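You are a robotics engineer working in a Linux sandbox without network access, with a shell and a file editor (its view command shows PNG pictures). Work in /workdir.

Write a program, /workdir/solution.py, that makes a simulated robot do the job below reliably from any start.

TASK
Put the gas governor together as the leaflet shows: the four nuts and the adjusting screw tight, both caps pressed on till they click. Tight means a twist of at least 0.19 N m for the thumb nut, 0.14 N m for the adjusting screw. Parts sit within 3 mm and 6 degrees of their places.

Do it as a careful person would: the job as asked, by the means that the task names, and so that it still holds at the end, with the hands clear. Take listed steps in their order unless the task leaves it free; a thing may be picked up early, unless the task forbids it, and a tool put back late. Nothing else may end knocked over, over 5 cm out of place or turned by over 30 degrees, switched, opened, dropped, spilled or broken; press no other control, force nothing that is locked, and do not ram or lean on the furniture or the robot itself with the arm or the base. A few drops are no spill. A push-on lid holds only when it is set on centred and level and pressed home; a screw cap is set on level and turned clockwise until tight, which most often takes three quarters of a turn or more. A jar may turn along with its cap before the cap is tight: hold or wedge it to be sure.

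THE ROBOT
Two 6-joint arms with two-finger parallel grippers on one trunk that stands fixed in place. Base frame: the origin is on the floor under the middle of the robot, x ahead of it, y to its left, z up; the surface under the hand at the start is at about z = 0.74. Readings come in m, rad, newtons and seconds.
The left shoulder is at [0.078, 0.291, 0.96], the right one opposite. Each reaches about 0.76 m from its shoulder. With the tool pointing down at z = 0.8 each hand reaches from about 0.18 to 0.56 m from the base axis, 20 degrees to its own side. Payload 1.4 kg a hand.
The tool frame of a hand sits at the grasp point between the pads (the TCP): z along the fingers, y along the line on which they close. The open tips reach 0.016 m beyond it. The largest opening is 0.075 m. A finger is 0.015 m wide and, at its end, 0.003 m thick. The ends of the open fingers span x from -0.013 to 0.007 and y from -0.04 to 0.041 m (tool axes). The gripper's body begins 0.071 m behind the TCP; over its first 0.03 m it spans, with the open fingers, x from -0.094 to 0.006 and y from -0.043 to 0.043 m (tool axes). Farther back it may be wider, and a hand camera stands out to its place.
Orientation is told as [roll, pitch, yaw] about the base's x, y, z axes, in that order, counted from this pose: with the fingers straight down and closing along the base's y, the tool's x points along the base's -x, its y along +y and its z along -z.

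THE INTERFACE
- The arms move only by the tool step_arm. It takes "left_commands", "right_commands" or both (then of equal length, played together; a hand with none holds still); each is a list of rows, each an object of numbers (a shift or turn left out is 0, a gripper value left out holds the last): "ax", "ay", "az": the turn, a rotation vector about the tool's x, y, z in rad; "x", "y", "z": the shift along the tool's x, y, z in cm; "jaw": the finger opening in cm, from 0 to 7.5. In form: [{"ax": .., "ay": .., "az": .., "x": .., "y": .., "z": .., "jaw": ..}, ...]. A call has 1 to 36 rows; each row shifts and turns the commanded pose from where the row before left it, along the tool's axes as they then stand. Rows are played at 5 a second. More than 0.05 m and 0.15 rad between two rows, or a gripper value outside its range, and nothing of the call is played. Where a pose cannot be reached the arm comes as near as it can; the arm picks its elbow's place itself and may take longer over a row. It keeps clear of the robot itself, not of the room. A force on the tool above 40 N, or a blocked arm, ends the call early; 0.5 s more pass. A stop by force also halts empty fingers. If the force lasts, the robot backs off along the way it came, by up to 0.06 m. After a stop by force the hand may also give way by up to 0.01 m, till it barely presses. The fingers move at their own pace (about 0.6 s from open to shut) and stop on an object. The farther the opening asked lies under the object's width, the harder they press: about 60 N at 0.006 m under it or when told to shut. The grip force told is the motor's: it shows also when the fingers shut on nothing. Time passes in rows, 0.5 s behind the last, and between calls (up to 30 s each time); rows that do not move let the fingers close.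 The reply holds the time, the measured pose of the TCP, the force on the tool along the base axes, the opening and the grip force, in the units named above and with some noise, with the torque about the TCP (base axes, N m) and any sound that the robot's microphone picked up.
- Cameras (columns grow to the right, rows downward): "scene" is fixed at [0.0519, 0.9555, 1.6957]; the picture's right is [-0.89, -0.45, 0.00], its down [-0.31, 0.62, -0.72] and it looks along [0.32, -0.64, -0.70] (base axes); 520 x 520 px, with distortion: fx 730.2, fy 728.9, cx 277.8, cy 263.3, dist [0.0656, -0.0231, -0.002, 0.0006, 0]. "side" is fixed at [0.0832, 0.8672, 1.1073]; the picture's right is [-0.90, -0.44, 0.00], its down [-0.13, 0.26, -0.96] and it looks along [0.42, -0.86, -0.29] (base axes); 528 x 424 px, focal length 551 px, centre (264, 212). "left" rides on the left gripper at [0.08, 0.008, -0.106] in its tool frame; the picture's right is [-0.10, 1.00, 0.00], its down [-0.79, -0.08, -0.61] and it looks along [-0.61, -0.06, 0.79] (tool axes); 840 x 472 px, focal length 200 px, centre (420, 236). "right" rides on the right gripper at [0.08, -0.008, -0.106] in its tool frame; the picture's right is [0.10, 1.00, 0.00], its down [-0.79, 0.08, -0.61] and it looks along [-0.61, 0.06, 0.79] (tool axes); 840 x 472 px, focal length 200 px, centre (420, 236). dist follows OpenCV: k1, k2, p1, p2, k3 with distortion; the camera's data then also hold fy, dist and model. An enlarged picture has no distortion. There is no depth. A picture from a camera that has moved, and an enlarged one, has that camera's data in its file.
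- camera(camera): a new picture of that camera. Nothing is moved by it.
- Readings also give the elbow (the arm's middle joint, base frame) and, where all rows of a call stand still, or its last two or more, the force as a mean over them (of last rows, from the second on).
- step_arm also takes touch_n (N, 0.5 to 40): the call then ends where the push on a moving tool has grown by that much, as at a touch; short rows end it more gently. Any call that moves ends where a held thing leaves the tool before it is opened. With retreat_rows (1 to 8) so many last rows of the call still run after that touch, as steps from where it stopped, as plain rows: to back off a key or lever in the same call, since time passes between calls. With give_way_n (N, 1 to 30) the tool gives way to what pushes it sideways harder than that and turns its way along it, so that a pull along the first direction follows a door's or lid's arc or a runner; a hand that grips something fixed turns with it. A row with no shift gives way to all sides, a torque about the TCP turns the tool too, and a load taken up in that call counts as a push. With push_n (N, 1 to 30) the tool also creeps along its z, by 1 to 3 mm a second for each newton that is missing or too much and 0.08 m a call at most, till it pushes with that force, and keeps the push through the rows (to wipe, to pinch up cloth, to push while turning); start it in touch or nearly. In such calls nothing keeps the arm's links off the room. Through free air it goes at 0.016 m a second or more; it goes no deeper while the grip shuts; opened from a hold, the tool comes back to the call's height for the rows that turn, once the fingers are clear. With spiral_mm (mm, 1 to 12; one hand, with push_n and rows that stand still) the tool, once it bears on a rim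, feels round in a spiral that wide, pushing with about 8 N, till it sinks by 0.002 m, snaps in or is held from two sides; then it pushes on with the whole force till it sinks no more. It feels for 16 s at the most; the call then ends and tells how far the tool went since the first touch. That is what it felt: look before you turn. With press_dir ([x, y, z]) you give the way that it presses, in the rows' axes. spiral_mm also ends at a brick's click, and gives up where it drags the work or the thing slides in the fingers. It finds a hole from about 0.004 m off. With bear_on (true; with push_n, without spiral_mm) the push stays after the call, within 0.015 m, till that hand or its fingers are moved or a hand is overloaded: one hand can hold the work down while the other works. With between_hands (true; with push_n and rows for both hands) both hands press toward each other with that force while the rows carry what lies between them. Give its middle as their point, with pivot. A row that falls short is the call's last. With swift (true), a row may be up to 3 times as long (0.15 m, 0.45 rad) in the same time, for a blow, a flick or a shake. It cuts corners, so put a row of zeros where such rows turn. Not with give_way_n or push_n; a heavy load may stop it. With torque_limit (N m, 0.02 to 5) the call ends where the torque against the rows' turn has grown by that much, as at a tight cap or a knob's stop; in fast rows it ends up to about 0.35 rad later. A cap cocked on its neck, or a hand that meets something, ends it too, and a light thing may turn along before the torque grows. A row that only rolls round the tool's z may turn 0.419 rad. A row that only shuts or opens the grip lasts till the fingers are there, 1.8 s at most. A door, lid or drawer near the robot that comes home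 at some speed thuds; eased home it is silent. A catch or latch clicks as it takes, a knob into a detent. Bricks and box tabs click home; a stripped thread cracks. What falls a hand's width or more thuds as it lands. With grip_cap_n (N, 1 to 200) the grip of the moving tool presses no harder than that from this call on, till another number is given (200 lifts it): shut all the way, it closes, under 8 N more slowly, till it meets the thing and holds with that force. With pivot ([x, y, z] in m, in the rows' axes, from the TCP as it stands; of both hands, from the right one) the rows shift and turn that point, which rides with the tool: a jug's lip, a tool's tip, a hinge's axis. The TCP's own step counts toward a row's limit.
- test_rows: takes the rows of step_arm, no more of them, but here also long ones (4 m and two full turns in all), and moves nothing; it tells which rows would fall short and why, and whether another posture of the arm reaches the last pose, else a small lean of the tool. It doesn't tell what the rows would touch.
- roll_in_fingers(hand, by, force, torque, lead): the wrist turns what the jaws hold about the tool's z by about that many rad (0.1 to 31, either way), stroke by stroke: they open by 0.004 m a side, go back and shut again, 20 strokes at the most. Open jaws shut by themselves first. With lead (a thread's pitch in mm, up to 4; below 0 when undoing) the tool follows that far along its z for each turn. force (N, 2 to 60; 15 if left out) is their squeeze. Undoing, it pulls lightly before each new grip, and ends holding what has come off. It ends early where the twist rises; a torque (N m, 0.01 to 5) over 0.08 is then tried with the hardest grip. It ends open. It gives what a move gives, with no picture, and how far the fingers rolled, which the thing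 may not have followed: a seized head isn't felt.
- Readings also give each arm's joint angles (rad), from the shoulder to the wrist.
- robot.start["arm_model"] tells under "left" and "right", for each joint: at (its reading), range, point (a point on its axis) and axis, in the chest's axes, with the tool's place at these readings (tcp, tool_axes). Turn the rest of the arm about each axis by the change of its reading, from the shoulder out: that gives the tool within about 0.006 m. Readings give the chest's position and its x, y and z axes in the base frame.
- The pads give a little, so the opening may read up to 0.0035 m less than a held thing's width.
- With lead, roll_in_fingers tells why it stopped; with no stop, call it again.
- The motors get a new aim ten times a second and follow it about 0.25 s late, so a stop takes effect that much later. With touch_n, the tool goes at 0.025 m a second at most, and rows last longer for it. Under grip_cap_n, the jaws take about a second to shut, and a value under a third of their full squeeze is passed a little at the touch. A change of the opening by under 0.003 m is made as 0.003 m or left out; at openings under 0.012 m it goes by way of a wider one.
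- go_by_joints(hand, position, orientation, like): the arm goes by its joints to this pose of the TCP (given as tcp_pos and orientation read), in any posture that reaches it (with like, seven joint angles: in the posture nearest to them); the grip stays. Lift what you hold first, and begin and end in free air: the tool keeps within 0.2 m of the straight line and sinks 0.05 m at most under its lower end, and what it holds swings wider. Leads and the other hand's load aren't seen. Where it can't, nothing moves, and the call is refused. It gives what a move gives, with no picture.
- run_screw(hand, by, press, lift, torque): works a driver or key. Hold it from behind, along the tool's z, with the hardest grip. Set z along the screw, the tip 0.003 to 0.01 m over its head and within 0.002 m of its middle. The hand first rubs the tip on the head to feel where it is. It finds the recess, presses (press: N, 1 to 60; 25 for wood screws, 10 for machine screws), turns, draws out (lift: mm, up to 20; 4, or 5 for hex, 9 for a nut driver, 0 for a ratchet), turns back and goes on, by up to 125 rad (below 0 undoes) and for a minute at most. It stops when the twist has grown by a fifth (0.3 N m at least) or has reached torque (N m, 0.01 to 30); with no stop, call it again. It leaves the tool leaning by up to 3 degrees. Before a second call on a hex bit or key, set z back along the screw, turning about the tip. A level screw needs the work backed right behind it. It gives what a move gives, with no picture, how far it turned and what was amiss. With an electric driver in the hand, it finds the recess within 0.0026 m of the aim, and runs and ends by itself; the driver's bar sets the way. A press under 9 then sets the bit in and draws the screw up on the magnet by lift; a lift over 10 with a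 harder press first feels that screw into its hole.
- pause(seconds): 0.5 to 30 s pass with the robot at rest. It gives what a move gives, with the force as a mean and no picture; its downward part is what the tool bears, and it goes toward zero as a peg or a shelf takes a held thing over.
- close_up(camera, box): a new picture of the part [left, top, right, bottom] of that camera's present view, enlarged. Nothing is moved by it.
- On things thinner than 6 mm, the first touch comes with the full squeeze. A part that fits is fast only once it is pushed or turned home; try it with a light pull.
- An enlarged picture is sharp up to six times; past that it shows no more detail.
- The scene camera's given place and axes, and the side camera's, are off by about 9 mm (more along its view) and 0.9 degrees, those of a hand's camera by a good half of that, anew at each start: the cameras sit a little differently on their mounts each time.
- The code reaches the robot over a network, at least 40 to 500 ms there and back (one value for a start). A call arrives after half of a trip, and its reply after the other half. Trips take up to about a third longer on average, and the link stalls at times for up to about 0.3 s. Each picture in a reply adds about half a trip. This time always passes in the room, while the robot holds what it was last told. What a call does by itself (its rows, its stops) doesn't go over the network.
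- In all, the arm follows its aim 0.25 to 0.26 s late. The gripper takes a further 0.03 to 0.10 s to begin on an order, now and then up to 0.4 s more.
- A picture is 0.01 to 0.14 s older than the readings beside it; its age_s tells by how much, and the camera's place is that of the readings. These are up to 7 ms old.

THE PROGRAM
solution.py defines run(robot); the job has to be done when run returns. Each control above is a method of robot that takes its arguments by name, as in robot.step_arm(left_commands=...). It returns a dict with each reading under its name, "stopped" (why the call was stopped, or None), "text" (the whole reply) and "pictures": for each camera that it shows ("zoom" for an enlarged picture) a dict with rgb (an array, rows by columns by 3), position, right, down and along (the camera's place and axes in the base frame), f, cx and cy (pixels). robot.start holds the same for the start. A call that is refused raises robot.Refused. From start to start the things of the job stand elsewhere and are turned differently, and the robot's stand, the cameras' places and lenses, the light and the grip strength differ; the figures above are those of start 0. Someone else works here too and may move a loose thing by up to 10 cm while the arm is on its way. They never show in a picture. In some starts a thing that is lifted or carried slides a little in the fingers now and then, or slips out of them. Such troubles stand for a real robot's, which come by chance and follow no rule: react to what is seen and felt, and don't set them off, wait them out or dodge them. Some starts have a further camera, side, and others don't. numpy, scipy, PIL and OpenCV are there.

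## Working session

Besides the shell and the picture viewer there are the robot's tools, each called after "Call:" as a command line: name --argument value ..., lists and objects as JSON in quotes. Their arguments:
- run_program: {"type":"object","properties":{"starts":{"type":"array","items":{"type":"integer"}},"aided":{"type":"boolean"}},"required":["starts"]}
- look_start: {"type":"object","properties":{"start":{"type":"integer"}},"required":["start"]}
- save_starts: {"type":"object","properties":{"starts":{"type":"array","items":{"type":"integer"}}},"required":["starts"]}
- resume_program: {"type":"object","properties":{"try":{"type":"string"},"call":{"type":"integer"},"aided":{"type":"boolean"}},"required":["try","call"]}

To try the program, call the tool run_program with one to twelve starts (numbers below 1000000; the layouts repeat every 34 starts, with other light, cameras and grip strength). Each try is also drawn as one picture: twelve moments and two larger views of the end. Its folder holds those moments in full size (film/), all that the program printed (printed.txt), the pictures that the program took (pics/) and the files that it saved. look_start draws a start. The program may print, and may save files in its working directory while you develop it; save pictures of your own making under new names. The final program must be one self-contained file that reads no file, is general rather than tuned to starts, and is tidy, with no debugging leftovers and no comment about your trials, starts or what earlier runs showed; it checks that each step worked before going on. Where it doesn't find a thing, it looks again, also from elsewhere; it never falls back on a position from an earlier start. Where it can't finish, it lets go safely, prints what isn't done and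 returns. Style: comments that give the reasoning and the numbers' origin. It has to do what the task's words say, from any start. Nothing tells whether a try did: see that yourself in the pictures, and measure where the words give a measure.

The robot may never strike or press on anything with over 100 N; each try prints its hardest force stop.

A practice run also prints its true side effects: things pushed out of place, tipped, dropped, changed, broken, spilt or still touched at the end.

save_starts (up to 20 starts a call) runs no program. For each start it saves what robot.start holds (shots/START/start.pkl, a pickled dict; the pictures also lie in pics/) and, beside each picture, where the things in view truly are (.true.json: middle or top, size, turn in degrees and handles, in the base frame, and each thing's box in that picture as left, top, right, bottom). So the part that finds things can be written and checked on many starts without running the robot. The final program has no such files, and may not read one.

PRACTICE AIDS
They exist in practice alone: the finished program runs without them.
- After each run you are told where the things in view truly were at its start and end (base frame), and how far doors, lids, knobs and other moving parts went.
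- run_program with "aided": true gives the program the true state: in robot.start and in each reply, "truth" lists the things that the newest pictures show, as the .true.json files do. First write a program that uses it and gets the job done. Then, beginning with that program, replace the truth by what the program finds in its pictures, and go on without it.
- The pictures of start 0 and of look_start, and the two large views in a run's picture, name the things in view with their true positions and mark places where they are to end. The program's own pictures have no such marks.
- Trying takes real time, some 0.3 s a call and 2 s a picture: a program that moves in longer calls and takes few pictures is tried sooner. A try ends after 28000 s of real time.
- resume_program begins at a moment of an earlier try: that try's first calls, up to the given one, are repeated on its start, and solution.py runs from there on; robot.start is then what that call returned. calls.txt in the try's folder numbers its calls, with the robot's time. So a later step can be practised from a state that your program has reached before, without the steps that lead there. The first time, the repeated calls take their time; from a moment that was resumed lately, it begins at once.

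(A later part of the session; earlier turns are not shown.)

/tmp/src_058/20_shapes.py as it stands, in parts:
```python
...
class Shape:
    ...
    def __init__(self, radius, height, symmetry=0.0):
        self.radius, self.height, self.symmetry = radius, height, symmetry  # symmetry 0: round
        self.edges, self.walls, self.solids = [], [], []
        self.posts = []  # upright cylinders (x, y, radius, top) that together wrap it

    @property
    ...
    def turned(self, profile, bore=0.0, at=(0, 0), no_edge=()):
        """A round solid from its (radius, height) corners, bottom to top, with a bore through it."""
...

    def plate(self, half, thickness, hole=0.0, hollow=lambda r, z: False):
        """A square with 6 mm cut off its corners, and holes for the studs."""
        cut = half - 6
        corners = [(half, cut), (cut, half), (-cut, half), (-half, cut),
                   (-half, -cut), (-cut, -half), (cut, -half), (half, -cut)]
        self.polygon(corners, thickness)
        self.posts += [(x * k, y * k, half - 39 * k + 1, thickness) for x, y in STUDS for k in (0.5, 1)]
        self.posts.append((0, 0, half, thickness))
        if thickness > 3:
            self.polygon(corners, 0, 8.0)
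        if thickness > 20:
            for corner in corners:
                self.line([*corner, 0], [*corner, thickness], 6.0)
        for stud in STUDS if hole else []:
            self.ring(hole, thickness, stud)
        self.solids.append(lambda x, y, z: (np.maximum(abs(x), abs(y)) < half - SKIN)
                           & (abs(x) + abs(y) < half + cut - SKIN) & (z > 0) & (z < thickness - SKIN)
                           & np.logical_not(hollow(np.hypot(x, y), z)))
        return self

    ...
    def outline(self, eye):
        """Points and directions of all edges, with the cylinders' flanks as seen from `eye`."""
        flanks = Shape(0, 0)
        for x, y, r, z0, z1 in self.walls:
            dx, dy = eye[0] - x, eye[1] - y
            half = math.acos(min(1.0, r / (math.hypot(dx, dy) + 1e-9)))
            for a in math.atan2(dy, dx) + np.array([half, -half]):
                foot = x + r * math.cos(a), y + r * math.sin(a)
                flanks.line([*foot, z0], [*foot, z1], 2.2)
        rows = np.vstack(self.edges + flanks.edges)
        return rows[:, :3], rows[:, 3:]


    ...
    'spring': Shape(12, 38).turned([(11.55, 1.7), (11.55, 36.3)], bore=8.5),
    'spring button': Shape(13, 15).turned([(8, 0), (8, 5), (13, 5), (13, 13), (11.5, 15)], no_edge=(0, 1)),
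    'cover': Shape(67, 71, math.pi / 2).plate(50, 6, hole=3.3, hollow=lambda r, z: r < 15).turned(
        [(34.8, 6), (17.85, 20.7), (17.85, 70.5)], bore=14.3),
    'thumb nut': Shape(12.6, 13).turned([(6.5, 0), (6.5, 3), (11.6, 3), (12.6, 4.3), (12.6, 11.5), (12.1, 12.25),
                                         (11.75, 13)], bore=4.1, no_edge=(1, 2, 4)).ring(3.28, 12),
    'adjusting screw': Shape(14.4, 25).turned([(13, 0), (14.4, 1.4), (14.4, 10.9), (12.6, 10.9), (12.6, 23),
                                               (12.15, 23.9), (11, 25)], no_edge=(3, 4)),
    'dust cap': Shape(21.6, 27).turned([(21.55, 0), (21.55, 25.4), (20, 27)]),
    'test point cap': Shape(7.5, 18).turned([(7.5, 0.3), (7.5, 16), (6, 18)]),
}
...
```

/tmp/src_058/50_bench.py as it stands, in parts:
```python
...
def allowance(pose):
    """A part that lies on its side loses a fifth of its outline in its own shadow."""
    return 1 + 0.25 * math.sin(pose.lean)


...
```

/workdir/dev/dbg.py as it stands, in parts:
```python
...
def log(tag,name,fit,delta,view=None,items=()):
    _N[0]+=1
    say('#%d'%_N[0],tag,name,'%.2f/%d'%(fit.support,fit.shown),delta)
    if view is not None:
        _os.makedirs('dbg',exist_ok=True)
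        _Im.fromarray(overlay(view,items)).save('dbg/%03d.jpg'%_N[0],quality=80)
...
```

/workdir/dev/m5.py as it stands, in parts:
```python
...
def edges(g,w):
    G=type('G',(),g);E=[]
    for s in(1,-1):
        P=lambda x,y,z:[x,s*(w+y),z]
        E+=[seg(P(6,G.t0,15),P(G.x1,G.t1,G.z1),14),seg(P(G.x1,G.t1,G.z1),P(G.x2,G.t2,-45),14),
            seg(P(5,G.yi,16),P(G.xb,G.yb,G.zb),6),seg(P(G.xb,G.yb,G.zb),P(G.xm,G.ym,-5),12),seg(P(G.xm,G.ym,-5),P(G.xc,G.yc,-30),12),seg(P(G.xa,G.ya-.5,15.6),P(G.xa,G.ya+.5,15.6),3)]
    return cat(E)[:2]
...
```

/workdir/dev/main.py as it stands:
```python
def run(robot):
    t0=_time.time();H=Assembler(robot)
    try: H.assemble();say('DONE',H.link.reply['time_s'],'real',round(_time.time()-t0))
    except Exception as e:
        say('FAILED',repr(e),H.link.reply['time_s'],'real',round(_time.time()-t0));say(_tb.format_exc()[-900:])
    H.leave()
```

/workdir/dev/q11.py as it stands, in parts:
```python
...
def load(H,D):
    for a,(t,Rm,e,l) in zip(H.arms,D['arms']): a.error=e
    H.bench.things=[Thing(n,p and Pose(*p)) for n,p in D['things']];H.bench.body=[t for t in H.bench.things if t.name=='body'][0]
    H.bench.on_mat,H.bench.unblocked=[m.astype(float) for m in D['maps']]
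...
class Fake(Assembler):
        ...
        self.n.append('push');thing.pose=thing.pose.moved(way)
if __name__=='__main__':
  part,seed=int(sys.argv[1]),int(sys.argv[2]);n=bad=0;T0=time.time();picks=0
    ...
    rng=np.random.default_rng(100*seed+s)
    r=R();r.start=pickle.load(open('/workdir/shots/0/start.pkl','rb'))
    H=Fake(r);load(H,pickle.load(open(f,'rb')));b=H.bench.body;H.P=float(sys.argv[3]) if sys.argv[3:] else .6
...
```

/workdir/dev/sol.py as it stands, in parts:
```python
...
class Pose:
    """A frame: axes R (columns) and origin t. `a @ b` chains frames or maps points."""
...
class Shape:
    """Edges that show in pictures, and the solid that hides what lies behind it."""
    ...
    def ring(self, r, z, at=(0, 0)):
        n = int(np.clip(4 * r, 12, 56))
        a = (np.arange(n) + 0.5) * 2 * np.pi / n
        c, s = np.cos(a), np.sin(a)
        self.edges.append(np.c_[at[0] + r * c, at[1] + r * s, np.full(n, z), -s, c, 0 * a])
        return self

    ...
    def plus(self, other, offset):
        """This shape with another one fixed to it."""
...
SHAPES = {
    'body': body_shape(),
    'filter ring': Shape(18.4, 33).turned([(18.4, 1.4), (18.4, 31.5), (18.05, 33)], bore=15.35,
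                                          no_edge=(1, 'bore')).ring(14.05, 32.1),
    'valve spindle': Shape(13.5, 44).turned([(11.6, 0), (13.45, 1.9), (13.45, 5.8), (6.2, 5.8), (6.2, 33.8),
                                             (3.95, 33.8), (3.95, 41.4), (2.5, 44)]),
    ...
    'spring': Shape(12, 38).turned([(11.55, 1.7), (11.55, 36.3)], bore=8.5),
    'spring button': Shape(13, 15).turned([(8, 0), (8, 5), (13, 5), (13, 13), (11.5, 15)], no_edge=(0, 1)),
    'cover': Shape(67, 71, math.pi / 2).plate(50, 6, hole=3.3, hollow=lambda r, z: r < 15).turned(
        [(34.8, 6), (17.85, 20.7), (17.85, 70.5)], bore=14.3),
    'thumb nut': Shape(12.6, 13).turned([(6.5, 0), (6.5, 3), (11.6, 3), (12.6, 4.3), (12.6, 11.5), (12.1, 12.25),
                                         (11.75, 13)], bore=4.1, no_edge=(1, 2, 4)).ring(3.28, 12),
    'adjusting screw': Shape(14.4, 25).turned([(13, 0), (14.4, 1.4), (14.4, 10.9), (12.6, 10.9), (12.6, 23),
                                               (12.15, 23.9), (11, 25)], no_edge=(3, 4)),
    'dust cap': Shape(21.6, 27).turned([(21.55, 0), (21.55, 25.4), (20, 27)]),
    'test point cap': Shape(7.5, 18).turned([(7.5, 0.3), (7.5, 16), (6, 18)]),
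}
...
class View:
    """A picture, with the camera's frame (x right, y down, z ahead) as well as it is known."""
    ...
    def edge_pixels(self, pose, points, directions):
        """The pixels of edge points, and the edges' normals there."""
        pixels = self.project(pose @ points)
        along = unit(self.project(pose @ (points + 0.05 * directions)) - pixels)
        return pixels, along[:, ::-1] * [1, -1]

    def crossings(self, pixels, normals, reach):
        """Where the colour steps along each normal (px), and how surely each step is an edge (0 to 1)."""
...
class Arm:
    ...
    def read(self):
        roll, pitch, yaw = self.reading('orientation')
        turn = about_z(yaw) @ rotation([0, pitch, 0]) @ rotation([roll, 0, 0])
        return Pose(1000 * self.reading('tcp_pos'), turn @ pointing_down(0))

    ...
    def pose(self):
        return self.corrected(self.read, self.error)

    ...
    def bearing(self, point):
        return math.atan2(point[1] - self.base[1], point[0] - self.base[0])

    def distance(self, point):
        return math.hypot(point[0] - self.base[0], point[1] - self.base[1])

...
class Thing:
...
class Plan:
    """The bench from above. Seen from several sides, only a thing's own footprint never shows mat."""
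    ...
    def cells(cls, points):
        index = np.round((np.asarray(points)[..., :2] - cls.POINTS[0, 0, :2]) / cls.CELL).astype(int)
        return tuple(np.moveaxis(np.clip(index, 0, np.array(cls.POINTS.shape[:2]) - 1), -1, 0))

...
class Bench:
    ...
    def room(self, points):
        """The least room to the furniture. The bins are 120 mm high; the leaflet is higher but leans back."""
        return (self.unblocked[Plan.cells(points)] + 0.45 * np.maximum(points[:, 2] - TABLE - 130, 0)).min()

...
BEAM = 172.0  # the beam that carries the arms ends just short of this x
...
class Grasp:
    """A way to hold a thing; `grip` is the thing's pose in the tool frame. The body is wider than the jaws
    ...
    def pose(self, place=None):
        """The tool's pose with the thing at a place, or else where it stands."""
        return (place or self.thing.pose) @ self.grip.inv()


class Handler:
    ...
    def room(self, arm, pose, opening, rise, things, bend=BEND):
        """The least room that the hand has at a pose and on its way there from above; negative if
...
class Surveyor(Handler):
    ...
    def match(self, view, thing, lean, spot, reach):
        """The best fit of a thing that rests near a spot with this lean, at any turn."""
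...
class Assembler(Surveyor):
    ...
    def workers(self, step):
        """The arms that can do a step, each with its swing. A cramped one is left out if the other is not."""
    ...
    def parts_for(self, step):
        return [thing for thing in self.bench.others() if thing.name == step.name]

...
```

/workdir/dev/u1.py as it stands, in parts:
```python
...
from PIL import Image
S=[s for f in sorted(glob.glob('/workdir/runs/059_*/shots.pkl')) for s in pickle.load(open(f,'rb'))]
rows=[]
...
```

View /tmp/u.png

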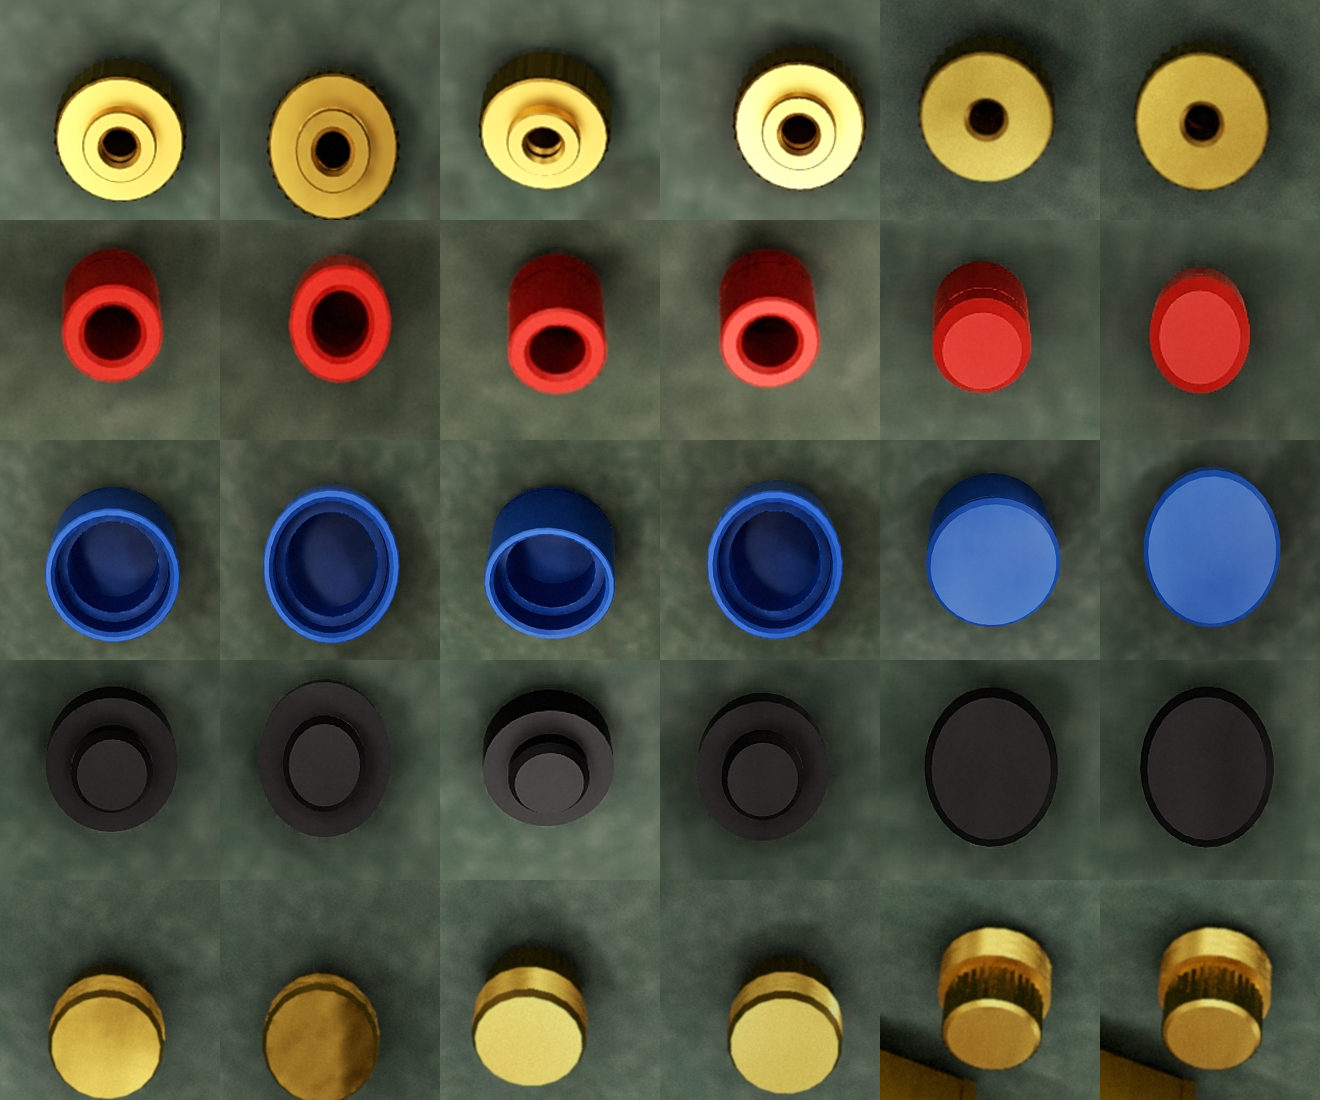

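```bash
cd /workdir; cat > dev/u2.py <<'EOF'
from sol import *
import pickle,glob
np.set_printoptions(precision=2,suppress=True,linewidth=200)
S=[s for f in sorted(glob.glob('/workdir/runs/059_*/shots.pkl')) for s in pickle.load(open(f,'rb'))]
class B:
    def others(self,*a): return []
H=Surveyor.__new__(Surveyor);H.bench=B()
def ringscore(v,pose,r,z):
    sh=Shape(r,0).ring(r,z);P=sh.edges[0]
    px,n=v.edge_pixels(pose,P[:,:3],P[:,3:]);off,sure=v.crossings(px,n,4)
    return (sure*np.exp(-.5*(off/0.7)**2)).max(1).mean()
for name in ['thumb nut','test point cap','dust cap','spring button','adjusting screw']:
    R=np.arange(max(2.5,SHAPES[name].radius-10),SHAPES[name].radius+.6,.1);acc=0
    for s in [s for s in S if s['name']==name and s['true'] and s['true'][0]==180]:
        v=View(s['pic'],Pose(*s['cam']));f=H.match(v,Thing(name),math.pi,s['spot'],20)
        acc=acc+np.array([ringscore(v,f.pose,r,0) for r in R])
    pk=[(round(R[i],1),round(acc[i]/acc.max(),2)) for i in range(1,len(R)-1) if acc[i]>acc[i-1] and acc[i]>=acc[i+1] and acc[i]>.3*acc.max()]
    print(name,np.array(pk).tolist())
for name in ['thumb nut','test point cap','dust cap','spring button','adjusting screw']:
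    for s in [s for s in S if s['name']==name and s['true'] and s['true'][0] in(0,180) and s['k'] in (0,2)]:
        v=View(s['pic'],Pose(*s['cam']));F=[H.match(v,Thing(name),l,s['spot'],20) for l in (0,math.pi)]
        print(name,s['true'][0],s['k'],['%.2f/%d'%(f.support,f.shown) for f in F],np.array([f.support*f.shown**.25 for f in F]))
EOF
cd dev; python3 u2.py
```

```text
thumb nut [[2.7, 0.33], [3.2, 0.66], [4.1, 0.82], [6.5, 1.0], [7.1, 0.88]]
test point cap [[4.2, 0.71], [5.1, 0.99], [7.5, 1.0]]
dust cap [[18.4, 0.62], [19.9, 0.69], [21.5, 1.0]]
spring button [[6.8, 1.0], [7.7, 0.31]]
adjusting screw [[13.1, 1.0], [14.1, 0.32], [14.8, 0.33]]
thumb nut 0 0 ['0.60/156', '0.48/100'] [2.13 1.53]
thumb nut 0 2 ['0.59/157', '0.38/115'] [2.11 1.24]
thumb nut 0 0 ['0.71/156', '0.52/101'] [2.49 1.66]
thumb nut 0 2 ['0.69/156', '0.35/115'] [2.45 1.14]
thumb nut 180 0 ['0.62/156', '0.52/102'] [2.21 1.65]
thumb nut 180 2 ['0.60/157', '0.58/112'] [2.13 1.9 ]
thumb nut 0 0 ['0.79/156', '0.52/102'] [2.8  1.65]
thumb nut 0 2 ['0.73/157', '0.34/114'] [2.59 1.12]
thumb nut 0 0 ['0.73/155', '0.38/101'] [2.56 1.2 ]
thumb nut 0 2 ['0.73/157', '0.33/116'] [2.58 1.07]
thumb nut 180 0 ['0.61/156', '0.55/101'] [2.16 1.73]
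thumb nut 180 2 ['0.62/157', '0.59/115'] [2.18 1.95]
thumb nut 0 0 ['0.66/155', '0.44/95'] [2.32 1.37]
thumb nut 0 2 ['0.77/156', '0.37/100'] [2.71 1.16]
test point cap 0 0 ['0.89/84', '0.88/60'] [2.71 2.45]
test point cap 0 2 ['0.84/85', '0.83/63'] [2.57 2.33]
test point cap 0 0 ['0.87/85', '0.84/61'] [2.63 2.36]
test point cap 0 2 ['0.76/84', '0.73/60'] [2.29 2.04]
test point cap 0 0 ['0.83/84', '0.81/60'] [2.52 2.25]
test point cap 0 2 ['0.79/85', '0.82/61'] [2.38 2.29]
test point cap 180 0 ['0.60/85', '0.83/61'] [1.82 2.33]
test point cap 180 2 ['0.56/84', '0.76/60'] [1.69 2.13]
test point cap 0 0 ['0.81/84', '0.83/60'] [2.45 2.32]
test point cap 0 2 ['0.77/85', '0.77/62'] [2.34 2.17]
test point cap 0 0 ['0.85/84', '0.81/60'] [2.57 2.26]
test point cap 0 2 ['0.81/85', '0.80/63'] [2.46 2.25]
dust cap 0 0 ['0.86/162', '0.82/106'] [3.07 2.64]
dust cap 0 2 ['0.83/164', '0.82/108'] [2.98 2.66]
dust cap 0 0 ['0.83/162', '0.80/106'] [2.96 2.58]
dust cap 0 2 ['0.79/164', '0.82/108'] [2.83 2.64]
dust cap 0 0 ['0.86/161', '0.84/105'] [3.08 2.69]
dust cap 0 2 ['0.81/164', '0.78/108'] [2.91 2.53]
dust cap 180 0 ['0.57/162', '0.72/106'] [2.03 2.31]
dust cap 180 2 ['0.56/164', '0.72/108'] [2.01 2.32]
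dust cap 0 0 ['0.80/163', '0.76/107'] [2.85 2.44]
dust cap 0 2 ['0.80/164', '0.80/108'] [2.87 2.58]
dust cap 0 0 ['0.71/163', '0.75/107'] [2.55 2.4 ]
dust cap 0 2 ['0.72/164', '0.72/108'] [2.58 2.32]
spring button 0 0 ['0.89/126', '0.84/84'] [3.   2.54]
spring button 0 2 ['0.84/133', '0.77/91'] [2.86 2.37]
spring button 180 0 ['0.52/133', '0.78/90'] [1.76 2.42]
spring button 180 2 ['0.59/134', '0.84/92'] [2.01 2.62]
spring button 0 0 ['0.77/133', '0.71/91'] [2.61 2.2 ]
spring button 0 2 ['0.78/134', '0.75/92'] [2.65 2.33]
spring button 0 0 ['0.77/133', '0.74/91'] [2.6  2.29]
spring button 0 2 ['0.77/134', '0.74/94'] [2.63 2.29]
spring button 180 0 ['0.29/133', '0.70/91'] [0.98 2.15]
spring button 180 2 ['0.49/132', '0.74/90'] [1.65 2.29]
spring button 0 0 ['0.76/132', '0.78/90'] [2.59 2.39]
spring button 0 2 ['0.74/131', '0.72/89'] [2.5 2.2]
spring button 180 0 ['0.25/133', '0.67/91'] [0.86 2.07]
spring button 180 2 ['0.16/131', '0.62/90'] [0.53 1.9 ]
spring button 0 0 ['0.80/131', '0.75/89'] [2.71 2.3 ]
spring button 0 2 ['0.84/133', '0.81/91'] [2.86 2.5 ]
spring button 180 0 ['0.51/132', '0.77/90'] [1.73 2.38]
spring button 180 2 ['0.57/134', '0.82/92'] [1.95 2.54]
adjusting screw 0 0 ['0.70/176', '0.28/175'] [2.55 1.02]
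adjusting screw 0 2 ['0.70/176', '0.34/177'] [2.54 1.26]
adjusting screw 180 0 ['0.26/174', '0.45/159'] [0.94 1.61]
adjusting screw 180 2 ['0.29/175', '0.50/165'] [1.07 1.78]
adjusting screw 0 0 ['0.75/175', '0.35/161'] [2.75 1.26]
adjusting screw 0 2 ['0.78/176', '0.41/166'] [2.84 1.47]
adjusting screw 0 0 ['0.80/174', '0.38/156'] [2.9  1.33]
adjusting screw 0 2 ['0.78/175', '0.43/164'] [2.82 1.52]
adjusting screw 180 0 ['0.21/174', '0.52/158'] [0.75 1.83]
adjusting screw 180 2 ['0.31/176', '0.59/165'] [1.14 2.12]
adjusting screw 0 0 ['0.79/174', '0.32/155'] [2.86 1.12]
adjusting screw 0 2 ['0.76/175', '0.32/162'] [2.76 1.13]
adjusting screw 0 0 ['0.82/176', '0.38/174'] [2.97 1.4 ]
adjusting screw 0 2 ['0.81/176', '0.38/168'] [2.95 1.37]
```

```bash
cd /workdir; cp -r src /tmp/src_059; python3 - <<'EOF'
import re
p='src/20_shapes.py';s=open(p).read()
s=s.replace("""        self.edges, self.walls, self.solids = [], [], []
""","""        self.edges, self.walls, self.solids = [], [], []
        self.beneath = []  # further edges, which show only from below
""")
s=s.replace("""    def plate(self, half""","""    def underside(self, *rings):
        \"\"\"Rings (radius, height) that tell when a part is upside down.\"\"\"
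        self.beneath = [Shape(r, z).ring(r, z).edges[0] for r, z in rings]
        return self

    def plate(self, half""")
s=s.replace("rows = np.vstack(self.edges + flanks.edges)","rows = np.vstack(self.edges + flanks.edges + (self.beneath if eye[2] < 0 else []))")
s=s.replace("""    'spring button': Shape(13, 15).turned([(8, 0), (8, 5), (13, 5), (13, 13), (11.5, 15)], no_edge=(0, 1)),
""","""    'spring button': Shape(13, 15).turned([(8, 0), (8, 5), (13, 5), (13, 13), (11.5, 15)],
                                          no_edge=(0, 1)).underside((6.8, 0)),
""")
s=s.replace("""    'thumb nut': Shape(12.6, 13).turned([(6.5, 0), (6.5, 3), (11.6, 3), (12.6, 4.3), (12.6, 11.5), (12.1, 12.25),
                                         (11.75, 13)], bore=4.1, no_edge=(1, 2, 4)).ring(3.28, 12),
""","""    'thumb nut': Shape(12.6, 13).turned(
        [(6.5, 0), (6.5, 3), (11.6, 3), (12.6, 4.3), (12.6, 11.5), (12.1, 12.25), (11.75, 13)], bore=4.1,
        no_edge=(1, 2, 4)).ring(3.28, 12).underside((3.28, 1), (4.1, 0), (7.1, 0.6), (11.9, 3)),
""")
s=s.replace("(21.55, 25.4), (20, 27)]),","(21.55, 25.4), (20, 27)]).underside((19.9, 0)),")
s=s.replace("(7.5, 16), (6, 18)]),","(7.5, 16), (6, 18)]).underside((5.1, 0)),")
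open(p,'w').write(s)
EOF
python3 dev/build.py dev/dbg.py dev/main.py; cd dev
cat > u3.py <<'EOF'
from u2b import *
for name in ['thumb nut','test point cap','dust cap','spring button','adjusting screw']:
  for tilt in (0,180,90,99):
    rows=[]
    for s in [s for s in S if s['name']==name and s['true'] and s['true'][0]==tilt and s['k'] in ((0,1,2,3) if tilt==180 else (0,2))]:
        v=View(s['pic'],Pose(*s['cam']));t=Thing(name);F=[H.match(v,t,l,s['spot'],20) for l in t.leans]
        rows.append([f.support*f.shown**.25 for f in F]+[F[{0:0,90:1,99:1,180:2}[tilt]].support])
    if rows: print(name,tilt);print(np.array(rows).T)
EOF
sed -n '1,11p' u2.py > u2b.py; python3 u3.py
```

```text
thumb nut 0
[[2.13 2.11 2.49 2.45 2.8  2.59 2.56 2.58 2.32 2.71]
 [0.81 0.85 0.72 0.96 0.   1.03 0.97 1.03 0.82 0.83]
 [1.23 1.4  1.5  1.45 1.43 1.44 1.37 1.52 1.24 1.3 ]
 [0.6  0.59 0.71 0.69 0.79 0.73 0.73 0.73 0.66 0.77]]
thumb nut 180
[[2.21 1.49 2.13 2.07 2.16 1.44 2.18 2.18]
 [1.16 0.   1.07 1.02 1.04 0.   1.14 1.01]
 [2.48 2.51 2.19 2.42 2.36 2.53 2.26 2.25]
 [0.65 0.66 0.57 0.64 0.62 0.67 0.59 0.59]]
thumb nut 90
[[0.71 0.87 0.94 0.78]
 [2.06 2.29 1.88 2.16]
 [0.84 0.82 0.89 0.82]
 [0.6  0.66 0.55 0.63]]
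test point cap 0
[[2.71 2.57 2.63 2.29 2.52 2.38 2.45 2.34 2.57 2.46]
 [0.88 1.38 0.97 1.12 0.86 0.9  1.03 1.46 0.95 1.42]
 [2.   2.05 1.92 1.78 1.83 1.97 2.03 1.93 1.86 1.98]
 [0.89 0.84 0.87 0.76 0.83 0.79 0.81 0.77 0.85 0.81]]
test point cap 180
[[1.82 1.87 1.69 1.65]
 [0.76 0.65 1.39 1.37]
 [2.46 2.6  2.15 2.22]
 [0.82 0.87 0.72 0.74]]
test point cap 90
[[0.64 0.59 0.87 0.7  0.85 0.71]
 [3.03 2.91 2.59 2.66 2.88 2.84]
 [0.46 0.45 0.86 0.57 0.78 0.46]
 [1.03 0.99 0.88 0.9  0.98 0.96]]
dust cap 0
[[3.07 2.98 2.96 2.83 3.08 2.91 2.85 2.87 2.55 2.58]
 [0.69 0.77 0.63 0.7  0.62 0.73 0.59 0.68 0.   0.74]
 [2.16 2.11 1.99 2.07 2.15 2.01 1.93 2.03 1.83 1.85]
 [0.86 0.83 0.83 0.79 0.86 0.81 0.8  0.8  0.71 0.72]]
dust cap 180
[[2.03 1.94 2.01 1.85]
 [0.89 0.82 0.   0.78]
 [2.45 2.43 2.35 2.45]
 [0.69 0.69 0.66 0.69]]
dust cap 90
[[0.37 0.42 0.38 0.41 0.34 0.46 0.38 0.39]
 [3.52 3.45 3.53 3.45 3.31 3.41 2.95 3.09]
 [0.33 0.3  0.35 0.26 0.28 0.35 0.34 0.32]
 [1.02 0.99 1.02 0.99 0.95 0.98 0.85 0.89]]
spring button 0
[[3.   2.86 2.61 2.65 2.6  2.63 2.59 2.5  2.71 2.86]
 [0.   0.85 0.94 1.02 0.89 1.02 0.71 0.66 0.58 0.85]
 [2.07 1.96 1.84 1.95 1.89 1.9  1.97 1.81 1.89 2.06]
 [0.89 0.84 0.77 0.78 0.77 0.77 0.76 0.74 0.8  0.84]]
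spring button 180
[[1.76 0.38 2.01 1.41 0.98 0.49 1.65 1.6  0.86 0.41 0.53 1.67 1.73 1.36 1.95 1.68]
 [0.76 0.   0.96 0.68 0.81 0.53 0.87 0.84 0.68 0.   0.68 0.85 0.67 0.44 0.9  0.67]
 [2.7  2.27 2.78 2.31 2.41 2.07 2.55 2.46 2.33 2.13 2.16 2.52 2.63 2.28 2.68 2.6 ]
 [0.82 0.7  0.84 0.7  0.73 0.63 0.78 0.75 0.71 0.65 0.66 0.76 0.8  0.7  0.81 0.79]]
spring button 90
[[0.66 0.99]
 [2.99 3.02]
 [0.54 0.87]
 [0.91 0.91]]
adjusting screw 0
[[2.55 2.54 2.75 2.84 2.9  2.82 2.86 2.76 2.97 2.95]
 [1.7  1.66 1.28 1.49 1.09 1.4  1.1  1.41 1.75 1.68]
 [1.02 1.26 1.26 1.47 1.33 1.52 1.12 1.13 1.4  1.37]
 [0.7  0.7  0.75 0.78 0.8  0.78 0.79 0.76 0.82 0.81]]
adjusting screw 180
[[0.94 0.75 1.07 0.95 0.75 0.88 1.14 1.  ]
 [0.94 0.76 0.98 0.95 0.97 0.74 0.92 0.85]
 [1.61 1.59 1.78 1.77 1.83 2.02 2.12 2.07]
 [0.45 0.46 0.5  0.5  0.52 0.58 0.59 0.58]]
adjusting screw 99
[[0.78 0.76 0.53 0.74]
 [2.23 2.48 2.28 2.56]
 [0.76 0.59 0.76 0.56]
 [0.61 0.68 0.62 0.7 ]]
```

```bash
cd /workdir; python3 - <<'EOF'
p='src/50_bench.py';s=open(p).read()
s=s.replace('''    """A part that lies on its side loses a fifth of its outline in its own shadow."""
    return 1 + 0.25 * math.sin(pose.lean)
''','''    """A part loses a fifth of its outline in its own shadow when it lies on its side, and a tenth upside down."""
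    return 1 + 0.25 * math.sin(pose.lean) + 0.1 * (pose.lean > 2.5)
''')
open(p,'w').write(s)
EOF
python3 dev/build.py dev/dbg.py dev/main.py; ls /tmp/case_*; ls runs/058_start104/state runs/058_start114/state | tr '\n' ' '; grep -h "TROUBLE\|^shift\|^site\|STEP" runs/058_start104/log.txt | head -12;  grep -h "TROUBLE\|^shift\|^site\|STEP" runs/058_start114/log.txt | head -16; cat dev/q10.py
```

```text
/tmp/case_0_5_5.pkl
/tmp/case_11_2_2.pkl
/tmp/case_12_5_7.pkl
/tmp/case_13_5_1.pkl
/tmp/case_14_3_5.pkl
/tmp/case_14_4_6.pkl
/tmp/case_1_1_4.pkl
/tmp/case_3_1_3.pkl
/tmp/case_3_4_7.pkl
/tmp/case_3_5_9.pkl
/tmp/case_4_5_5.pkl
/tmp/case_6_3_4.pkl
runs/058_start104/state: 0227.pkl 0269.pkl 0320.pkl 0390.pkl  runs/058_start114/state: 0190.pkl 0230.pkl 0265.pkl 0346.pkl 0439.pkl 0495.pkl 0576.pkl 0793.pkl 1007.pkl 1221.pkl 1437.pkl 1650.pkl site [312.00  52.00 740.00] -90 left 0 58 ['filter ring']
shift filter ring [255.60 111.65] [245.00 -50.00] 0 0 right 0
site [312.00  52.00 740.00] -90 left 0 58 []
STEP filter ring 320.8
TROUBLE the filter ring is not where it was 331.0
STEP filter ring 390.4
TROUBLE the filter ring could not be brought within reach 390.4
STEP filter ring 390.4
TROUBLE the filter ring could not be brought within reach 390.4
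STEP filter ring 390.4
TROUBLE the filter ring could not be brought within reach 390.4
STEP filter ring 390.4
site [360.00  -8.00 740.00] 0 left 48 34 ['cover', 'thumb nut']
shift cover [403.12 -47.48] [ 590.00 -260.00] 0 0 right 22
site [360.00  -8.00 740.00] 0 left 48 34 ['thumb nut']
shift thumb nut [301.97  37.30] [260.00  70.00] 0 0 left 0
site [360.00  -8.00 740.00] 0 left 48 34 []
TROUBLE the body is not in the fingers 294.4
site [360.00  -8.00 740.00] 0 left 48 34 []
TROUBLE the body is not in the fingers 388.2
STEP filter ring 439.2
STEP valve spindle 495.8
shift valve spindle [578.96 225.85] [470.00 190.00] 0 0 left 37
STEP diaphragm 576.5
shift diaphragm [340.27 328.79] [440.00  70.00] 0 0 left 0
shift diaphragm [439.28  71.16] [440.00  70.00] 0 0 left 0
shift diaphragm [438.00  70.29] [440.00  70.00] 0 0 left 0
shift diaphragm [439.72  70.45] [440.00  70.00] 0 0 left 0
from sol import *
import pickle,sys,glob
from PIL import Image
np.set_printoptions(precision=1,suppress=True,linewidth=170)
class R: pass
D=pickle.load(open(sorted(glob.glob('/workdir/runs/055_start113/state/*.pkl'))[-1],'rb'))
r=R();r.start=pickle.load(open('/workdir/shots/11/start.pkl','rb'))
H=Assembler(r)
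for a,(t,Rm,e,l) in zip(H.arms,D['arms']): a.error=e
H.bench.things=[Thing(n,p and Pose(*p)) for n,p in D['things']];H.bench.body=H.bench.things[-1]
H.bench.on_mat,H.bench.unblocked=[m.astype(float) for m in D['maps']]
nut=H.bench.things[0];arm=H.arms[1]
print(nut.pose.t,H.bench.unblocked[Plan.cells(nut.pose.t)],H.bench.on_mat[Plan.cells(nut.pose.t)])
for tilt in TILTS[3:]:
  for turn in (-.5,-.26,0,.26,.5):
    g=Grasp(arm,nut,arm.bearing(nut.pose.t)+turn,tilt);p=g.pose();pts=p@Gripper(g.opening).hull()
    print(round(math.degrees(tilt)),turn,'%.2f %.2f'%(arm.margin(p),arm.margin(p.raised(g.rise))),round(H.bench.room(pts)),round(H.room(arm,p,g.opening,g.rise,H.bench.others(nut),0)))
im=np.dstack([np.clip(H.bench.unblocked*3+100,0,255),np.clip(H.bench.on_mat*3,0,255),255*(H.bench.unblocked<0)]).astype('u1')
for t in H.bench.others(): cv2.circle(im,tuple(int(i) for i in Plan.cells(t.pose.t))[::-1],5,(0,0,0),-1)
Image.fromarray(im[::-1,::-1]).save('/workdir/view/map.png')
```

```bash
cd /workdir; mkdir -p cases; cp /tmp/case_*.pkl cases/; cp runs/058_start104/state/0390.pkl cases/real_104.pkl; cp runs/058_start114/state/0576.pkl cases/real_114.pkl
cat > dev/q12.py <<'EOF'
from q11 import *
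from PIL import Image
def case(f):
    D=pickle.load(open(f,'rb'));r=R();r.start=pickle.load(open('/workdir/shots/0/start.pkl','rb'))
    H=Fake(r);H.P=0;H.n=[];H.moves=0;load(H,D);left=D.get('left') or len(D['steps']);b=H.bench.body
    for st in H.steps[:-left]: b.shape=b.shape.plus(st.shape,(*st.at,st.seat))
    H.steps=H.steps[-left:];st=H.steps[0]
    arms=list(H.workers(st));p=min(H.parts_for(st),key=lambda t:min(a.distance(t.pose.t) for a in arms))
    return H,arms,p
def draw(H,p,label):
    im=np.dstack([np.where(H.bench.unblocked<0,60,200),np.where(H.bench.on_mat>0,255,160),np.where(H.bench.unblocked<0,60,200)]).astype('u1')
    for t in H.bench.others():
        for x,y,r,z in t.posts: cv2.circle(im,tuple(int(i) for i in Plan.cells([x,y]))[::-1],int(r/2),(255,0,0) if t is p else (0,0,0),-1)
    im[Plan.cells([BEAM,0])[0]]=(0,0,255)
    im=np.ascontiguousarray(im[::-1,::-1][40:,60:-60]);cv2.putText(im,label,(5,20),0,.7,(0,0,0),2)
    return cv2.resize(im,None,fx=.62,fy=.62,interpolation=cv2.INTER_AREA)
if __name__=='__main__':
    ims=[]
    for f in sorted(glob.glob('/workdir/cases/*.pkl')):
        H,arms,p=case(f);ims.append(draw(H,p,f[15:-4]+' '+p.name+' '+''.join(a.name[0] for a in arms)))
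        best=[]
        for arm in H.arms:
            for h in np.radians(np.arange(-130,131,6.5)):
                for tilt in np.radians([-31,-22,-12,0,12,22,30,37,43,48,52]):
                    if arm.distance(p.pose.t)>780: continue
                    g=Grasp(arm,p,arm.bearing(p.pose.t)+h,tilt)
                    best.append((H.room(arm,g.pose(),g.width+7,g.rise,H.bench.others(p),0),arm.name[0],round(math.degrees(h)),round(math.degrees(tilt))))
        best.sort(reverse=True)
        print(f[15:-4],p.name,p.pose.t[:2],[(round(b[0],1),*b[1:]) for b in best[:3]],sum(b[0]>1 for b in best),flush=True)
    while len(ims)%4: ims.append(ims[0]*0)
    Image.fromarray(np.vstack([np.hstack(ims[i:i+4]) for i in range(0,len(ims),4)])).save('/tmp/cases.png')
EOF
cd dev; python3 q12.py | sed 's/np.float64//g'
```

```text
case_0_5_5 thumb nut [642. 159.] [((3.8), 'l', -6, 48), ((1.6), 'l', -6, 52), ((1.6), 'l', -20, 52)] 6
case_11_2_2 test point cap [415.   6.] [((7.8), 'r', -65, -22), ((7.3), 'r', -72, -12), ((6.9), 'r', -72, -22)] 57
case_12_5_7 thumb nut [191.  59.] [((-9.8), 'l', -84, 52), ((-11.5), 'r', -72, -31), ((-12.1), 'l', 58, -31)] 0
case_13_5_1 dust cap [ 617. -239.] [((16.0), 'r', 124, -31), ((10.0), 'r', 117, -31), ((6.2), 'r', -39, 52)] 22
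case_14_3_5 thumb nut [703. -55.] [((1.6), 'r', 13, 52), ((1.6), 'r', 6, 52), ((1.6), 'r', -6, 52)] 5
case_14_4_6 thumb nut [695.   9.] [(-100.0, 'r', 130, 52), (-100.0, 'r', 130, 48), (-100.0, 'r', 130, 43)] 0
case_1_1_4 thumb nut [701.  36.] [((1.6), 'l', 0, 52), (-100.0, 'r', 130, 52), (-100.0, 'r', 130, 48)] 1
case_3_1_3 adjusting screw [ 193. -171.] [((-5.4), 'l', -78, 52), ((-8.5), 'l', -72, 52), ((-9.3), 'l', -84, 48)] 0
case_3_4_7 thumb nut [183.  -8.] [((-15.8), 'r', 84, 52), ((-18.4), 'l', -78, 52), ((-18.9), 'r', 78, 52)] 0
case_3_5_9 spring button [190. 474.] [((-12.2), 'l', -52, -31), ((-13.9), 'l', -58, -31), ((-14.8), 'l', -46, -31)] 0
case_4_5_5 thumb nut [644. 246.] [((7.4), 'l', -117, -31), ((6.0), 'l', 117, -31), ((3.4), 'l', -124, -31)] 12
case_6_3_4 thumb nut [691. -13.] [((1.6), 'r', -13, 52), ((1.6), 'r', 0, 52), ((1.6), 'r', -6, 52)] 4
real_104 filter ring [227.  37.] [((3.7), 'l', -26, 12), ((3.7), 'l', -32, 30), ((3.7), 'r', 20, 12)] 26
real_114 diaphragm [340. 329.] [((40.0), 'l', 124, -12), ((40.0), 'l', 117, 0), ((40.0), 'l', 117, -12)] 359
```

View /tmp/cases.png

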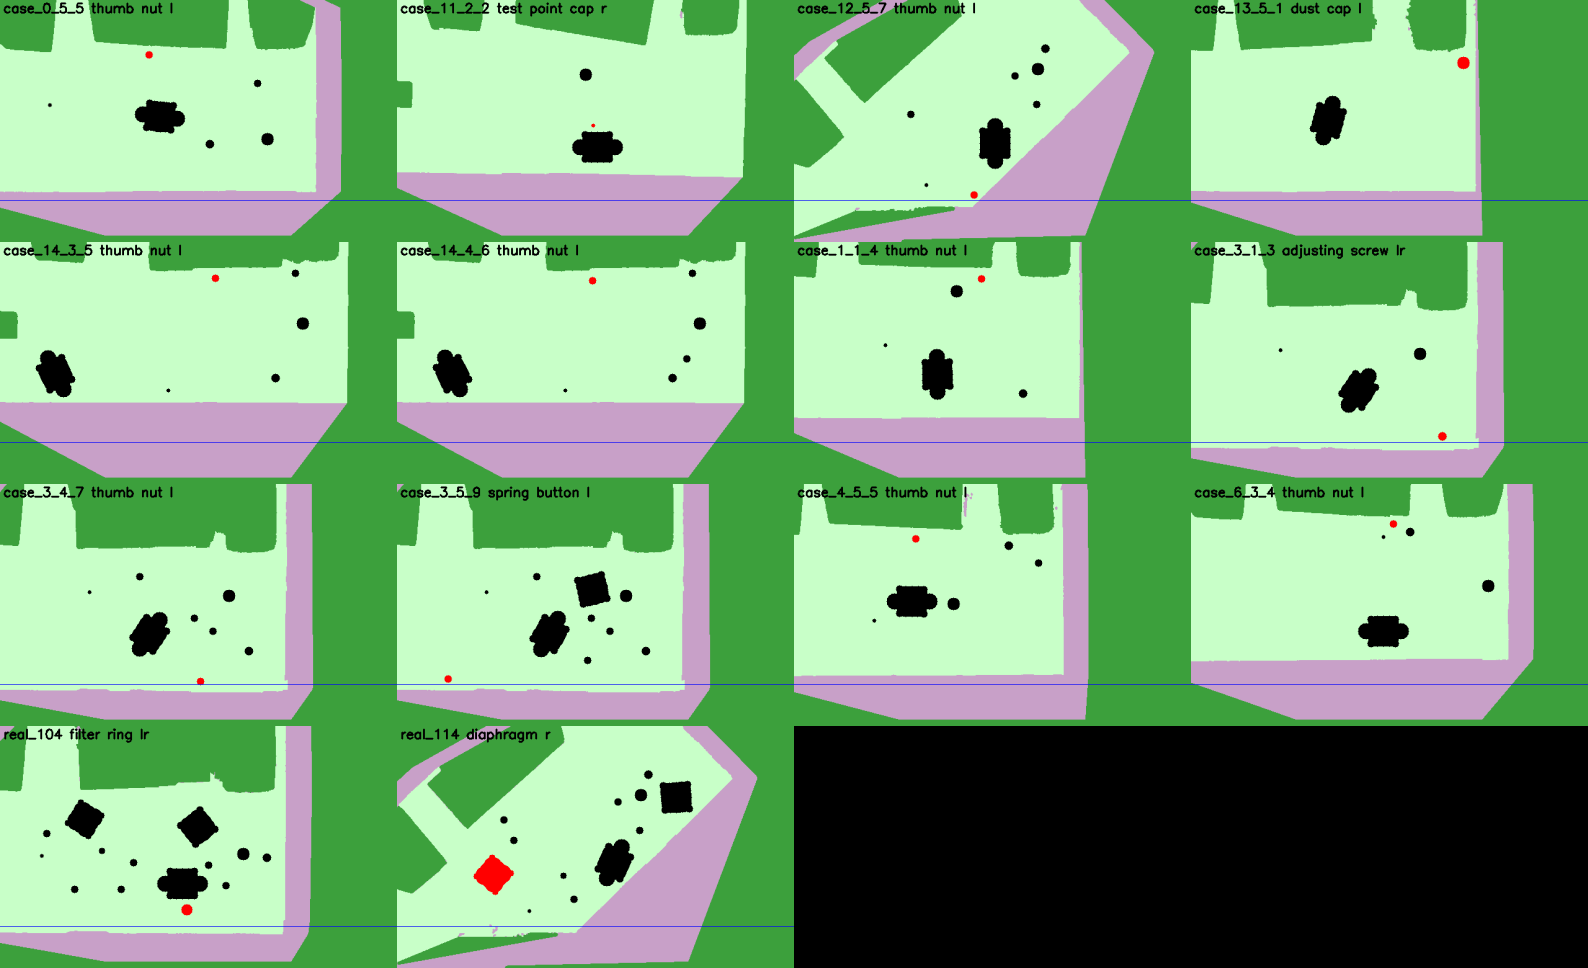

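```bash
cd /workdir; cat > tools/moves.py <<'EOF'
import glob,re,pickle,numpy as np,sys
np.set_printoptions(precision=0,suppress=True)
for d in sorted(glob.glob('/workdir/runs/0[3-9]*_start*')):
    try: L=open(d+'/log.txt').read().split('\n')
    except: continue
    S=[pickle.load(open(f,'rb')) for f in sorted(glob.glob(d+'/state/*.pkl'))] if any('TROUBLE' in l for l in L) else []
    for l in L:
        m=re.match(r'TROUBLE the (.*?) (is not where it was|has moved|is not in the fingers|or something.*) ([\d.]+)$',l)
        if m and S:
            t=float(m[3]);a=[s for s in S if s['t']<t-.01];b=[s for s in S if s['t']>=t-.01]
            if not a or not b: continue
            A=[p[0] for n,p in a[-1]['things'] if n==m[1] and p];B=[p for n,p in b[0]['things'] if n==m[1] and p]
            new=[p for p in B if all(np.linalg.norm(p[0]-q)>8 for q in A)];old=[q for q in A if all(np.linalg.norm(p[0]-q)>8 for p in B)]
            if new and old: print(d[-12:],m[1],m[2][:14],old[0][:2],'->',new[0][0][:2],round(np.linalg.norm(old[0]-new[0][0])),'lean',round(np.degrees(np.arccos(np.clip(new[0][1][2,2],-1,1)))))
EOF
python3 tools/moves.py
```

```text
/037_start17 filter ring is not in the  [ 560. -125.] -> [ 493. -206.] 106 lean 0
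/037_start17 thumb nut is not where i [ 437. -171.] -> [ 528. -191.] 94 lean 0
s/039_start1 valve spindle is not where i [353. 289.] -> [364. 338.] 50 lean 0
/041_start12 body is not in the  [655.  22.] -> [635.  31.] 22 lean 0
/041_start13 filter ring is not where i [519. 515.] -> [532. 609.] 95 lean 0
/041_start14 filter ring is not where i [382. 339.] -> [456. 343.] 74 lean 0
s/042_start2 valve spindle is not where i [379. 209.] -> [337. 252.] 60 lean 0
s/042_start6 valve spindle is not where i [536. 339.] -> [573. 431.] 99 lean 0
s/042_start8 valve spindle is not where i [267. 448.] -> [269. 359.] 89 lean 0
s/042_start8 cover has moved [ 508. -108.] -> [283.  92.] 301 lean 0
/043_start13 cover is not in the  [546. -46.] -> [294. 124.] 304 lean 0
/043_start16 dust cap is not where i [ 448. -381.] -> [ 530. -332.] 96 lean 0
/043_start19 diaphragm is not where i [410. 304.] -> [474. 232.] 97 lean 0
/043_start46 body is not in the  [655.  23.] -> [643.  32.] 15 lean 0
/043_start46 spring is not where i [337. 103.] -> [410. 121.] 75 lean 0
/043_start51 body is not in the  [535.  62.] -> [513.  69.] 23 lean 0
/048_start72 valve spindle is not where i [550. 475.] -> [513. 561.] 94 lean 0
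/048_start74 thumb nut is not where i [290.  85.] -> [376.  70.] 88 lean 0
/048_start80 body is not in the  [655.  22.] -> [650.  33.] 12 lean 0
/048_start80 body is not in the  [650.  33.] -> [641.  47.] 17 lean 0
/048_start82 diaphragm is not in the  [421. -57.] -> [455. 251.] 310 lean 0
/048_start82 thumb nut is not in the  [ 718. -311.] -> [371.  10.] 473 lean 0
/048_start82 adjusting screw is not in the  [ 382. -248.] -> [352.  -1.] 249 lean 0
/048_start83 thumb nut is not where i [351.  38.] -> [415. 308.] 277 lean 0
/048_start83 thumb nut is not where i [415. 308.] -> [ 384. -294.] 603 lean 0
/048_start84 body is not in the  [576. -29.] -> [ 525. -123.] 107 lean 0
/048_start84 thumb nut is not where i [ 398. -142.] -> [ 510. -191.] 123 lean 0
/048_start84 body is not in the  [ 445. -237.] -> [540. -94.] 172 lean 0
/048_start84 body is not in the  [540. -94.] -> [372.   8.] 197 lean 0
055_start107 diaphragm is not in the  [598. 346.] -> [374. 504.] 275 lean 0
055_start107 spring is not where i [429. -28.] -> [460.  23.] 60 lean 0
055_start109 cover is not where i [ 304. -320.] -> [361.  79.] 403 lean 0
055_start110 spring button is not where i [330. 548.] -> [390. 595.] 76 lean 0
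055_start113 thumb nut is not where i [ 571. -445.] -> [ 661. -450.] 90 lean 0
/055_start85 valve spindle is not in the  [578. 348.] -> [481. 265.] 128 lean 105
/055_start85 valve spindle is not in the  [481. 265.] -> [378.  82.] 211 lean 105
/055_start85 thumb nut is not in the  [ 448. -104.] -> [271.  74.] 251 lean 0
058_start102 thumb nut is not in the  [614. 148.] -> [440. 161.] 174 lean 0
058_start104 filter ring is not where i [245. -51.] -> [227.  37.] 90 lean 0
058_start114 body is not in the  [656.  23.] -> [646.  30.] 12 lean 0
058_start114 body is not in the  [646.  30.] -> [377. -60.] 283 lean 0
058_start120 thumb nut is not in the  [613. 117.] -> [378. 109.] 235 lean 0
058_start121 thumb nut is not in the  [ 558. -252.] -> [ 543. -244.] 17 lean 0
058_start121 test point cap is not where i [546. 182.] -> [529. 232.] 53 lean 0
058_start139 dust cap is not where i [458. -99.] -> [507. -73.] 55 lean 0
```

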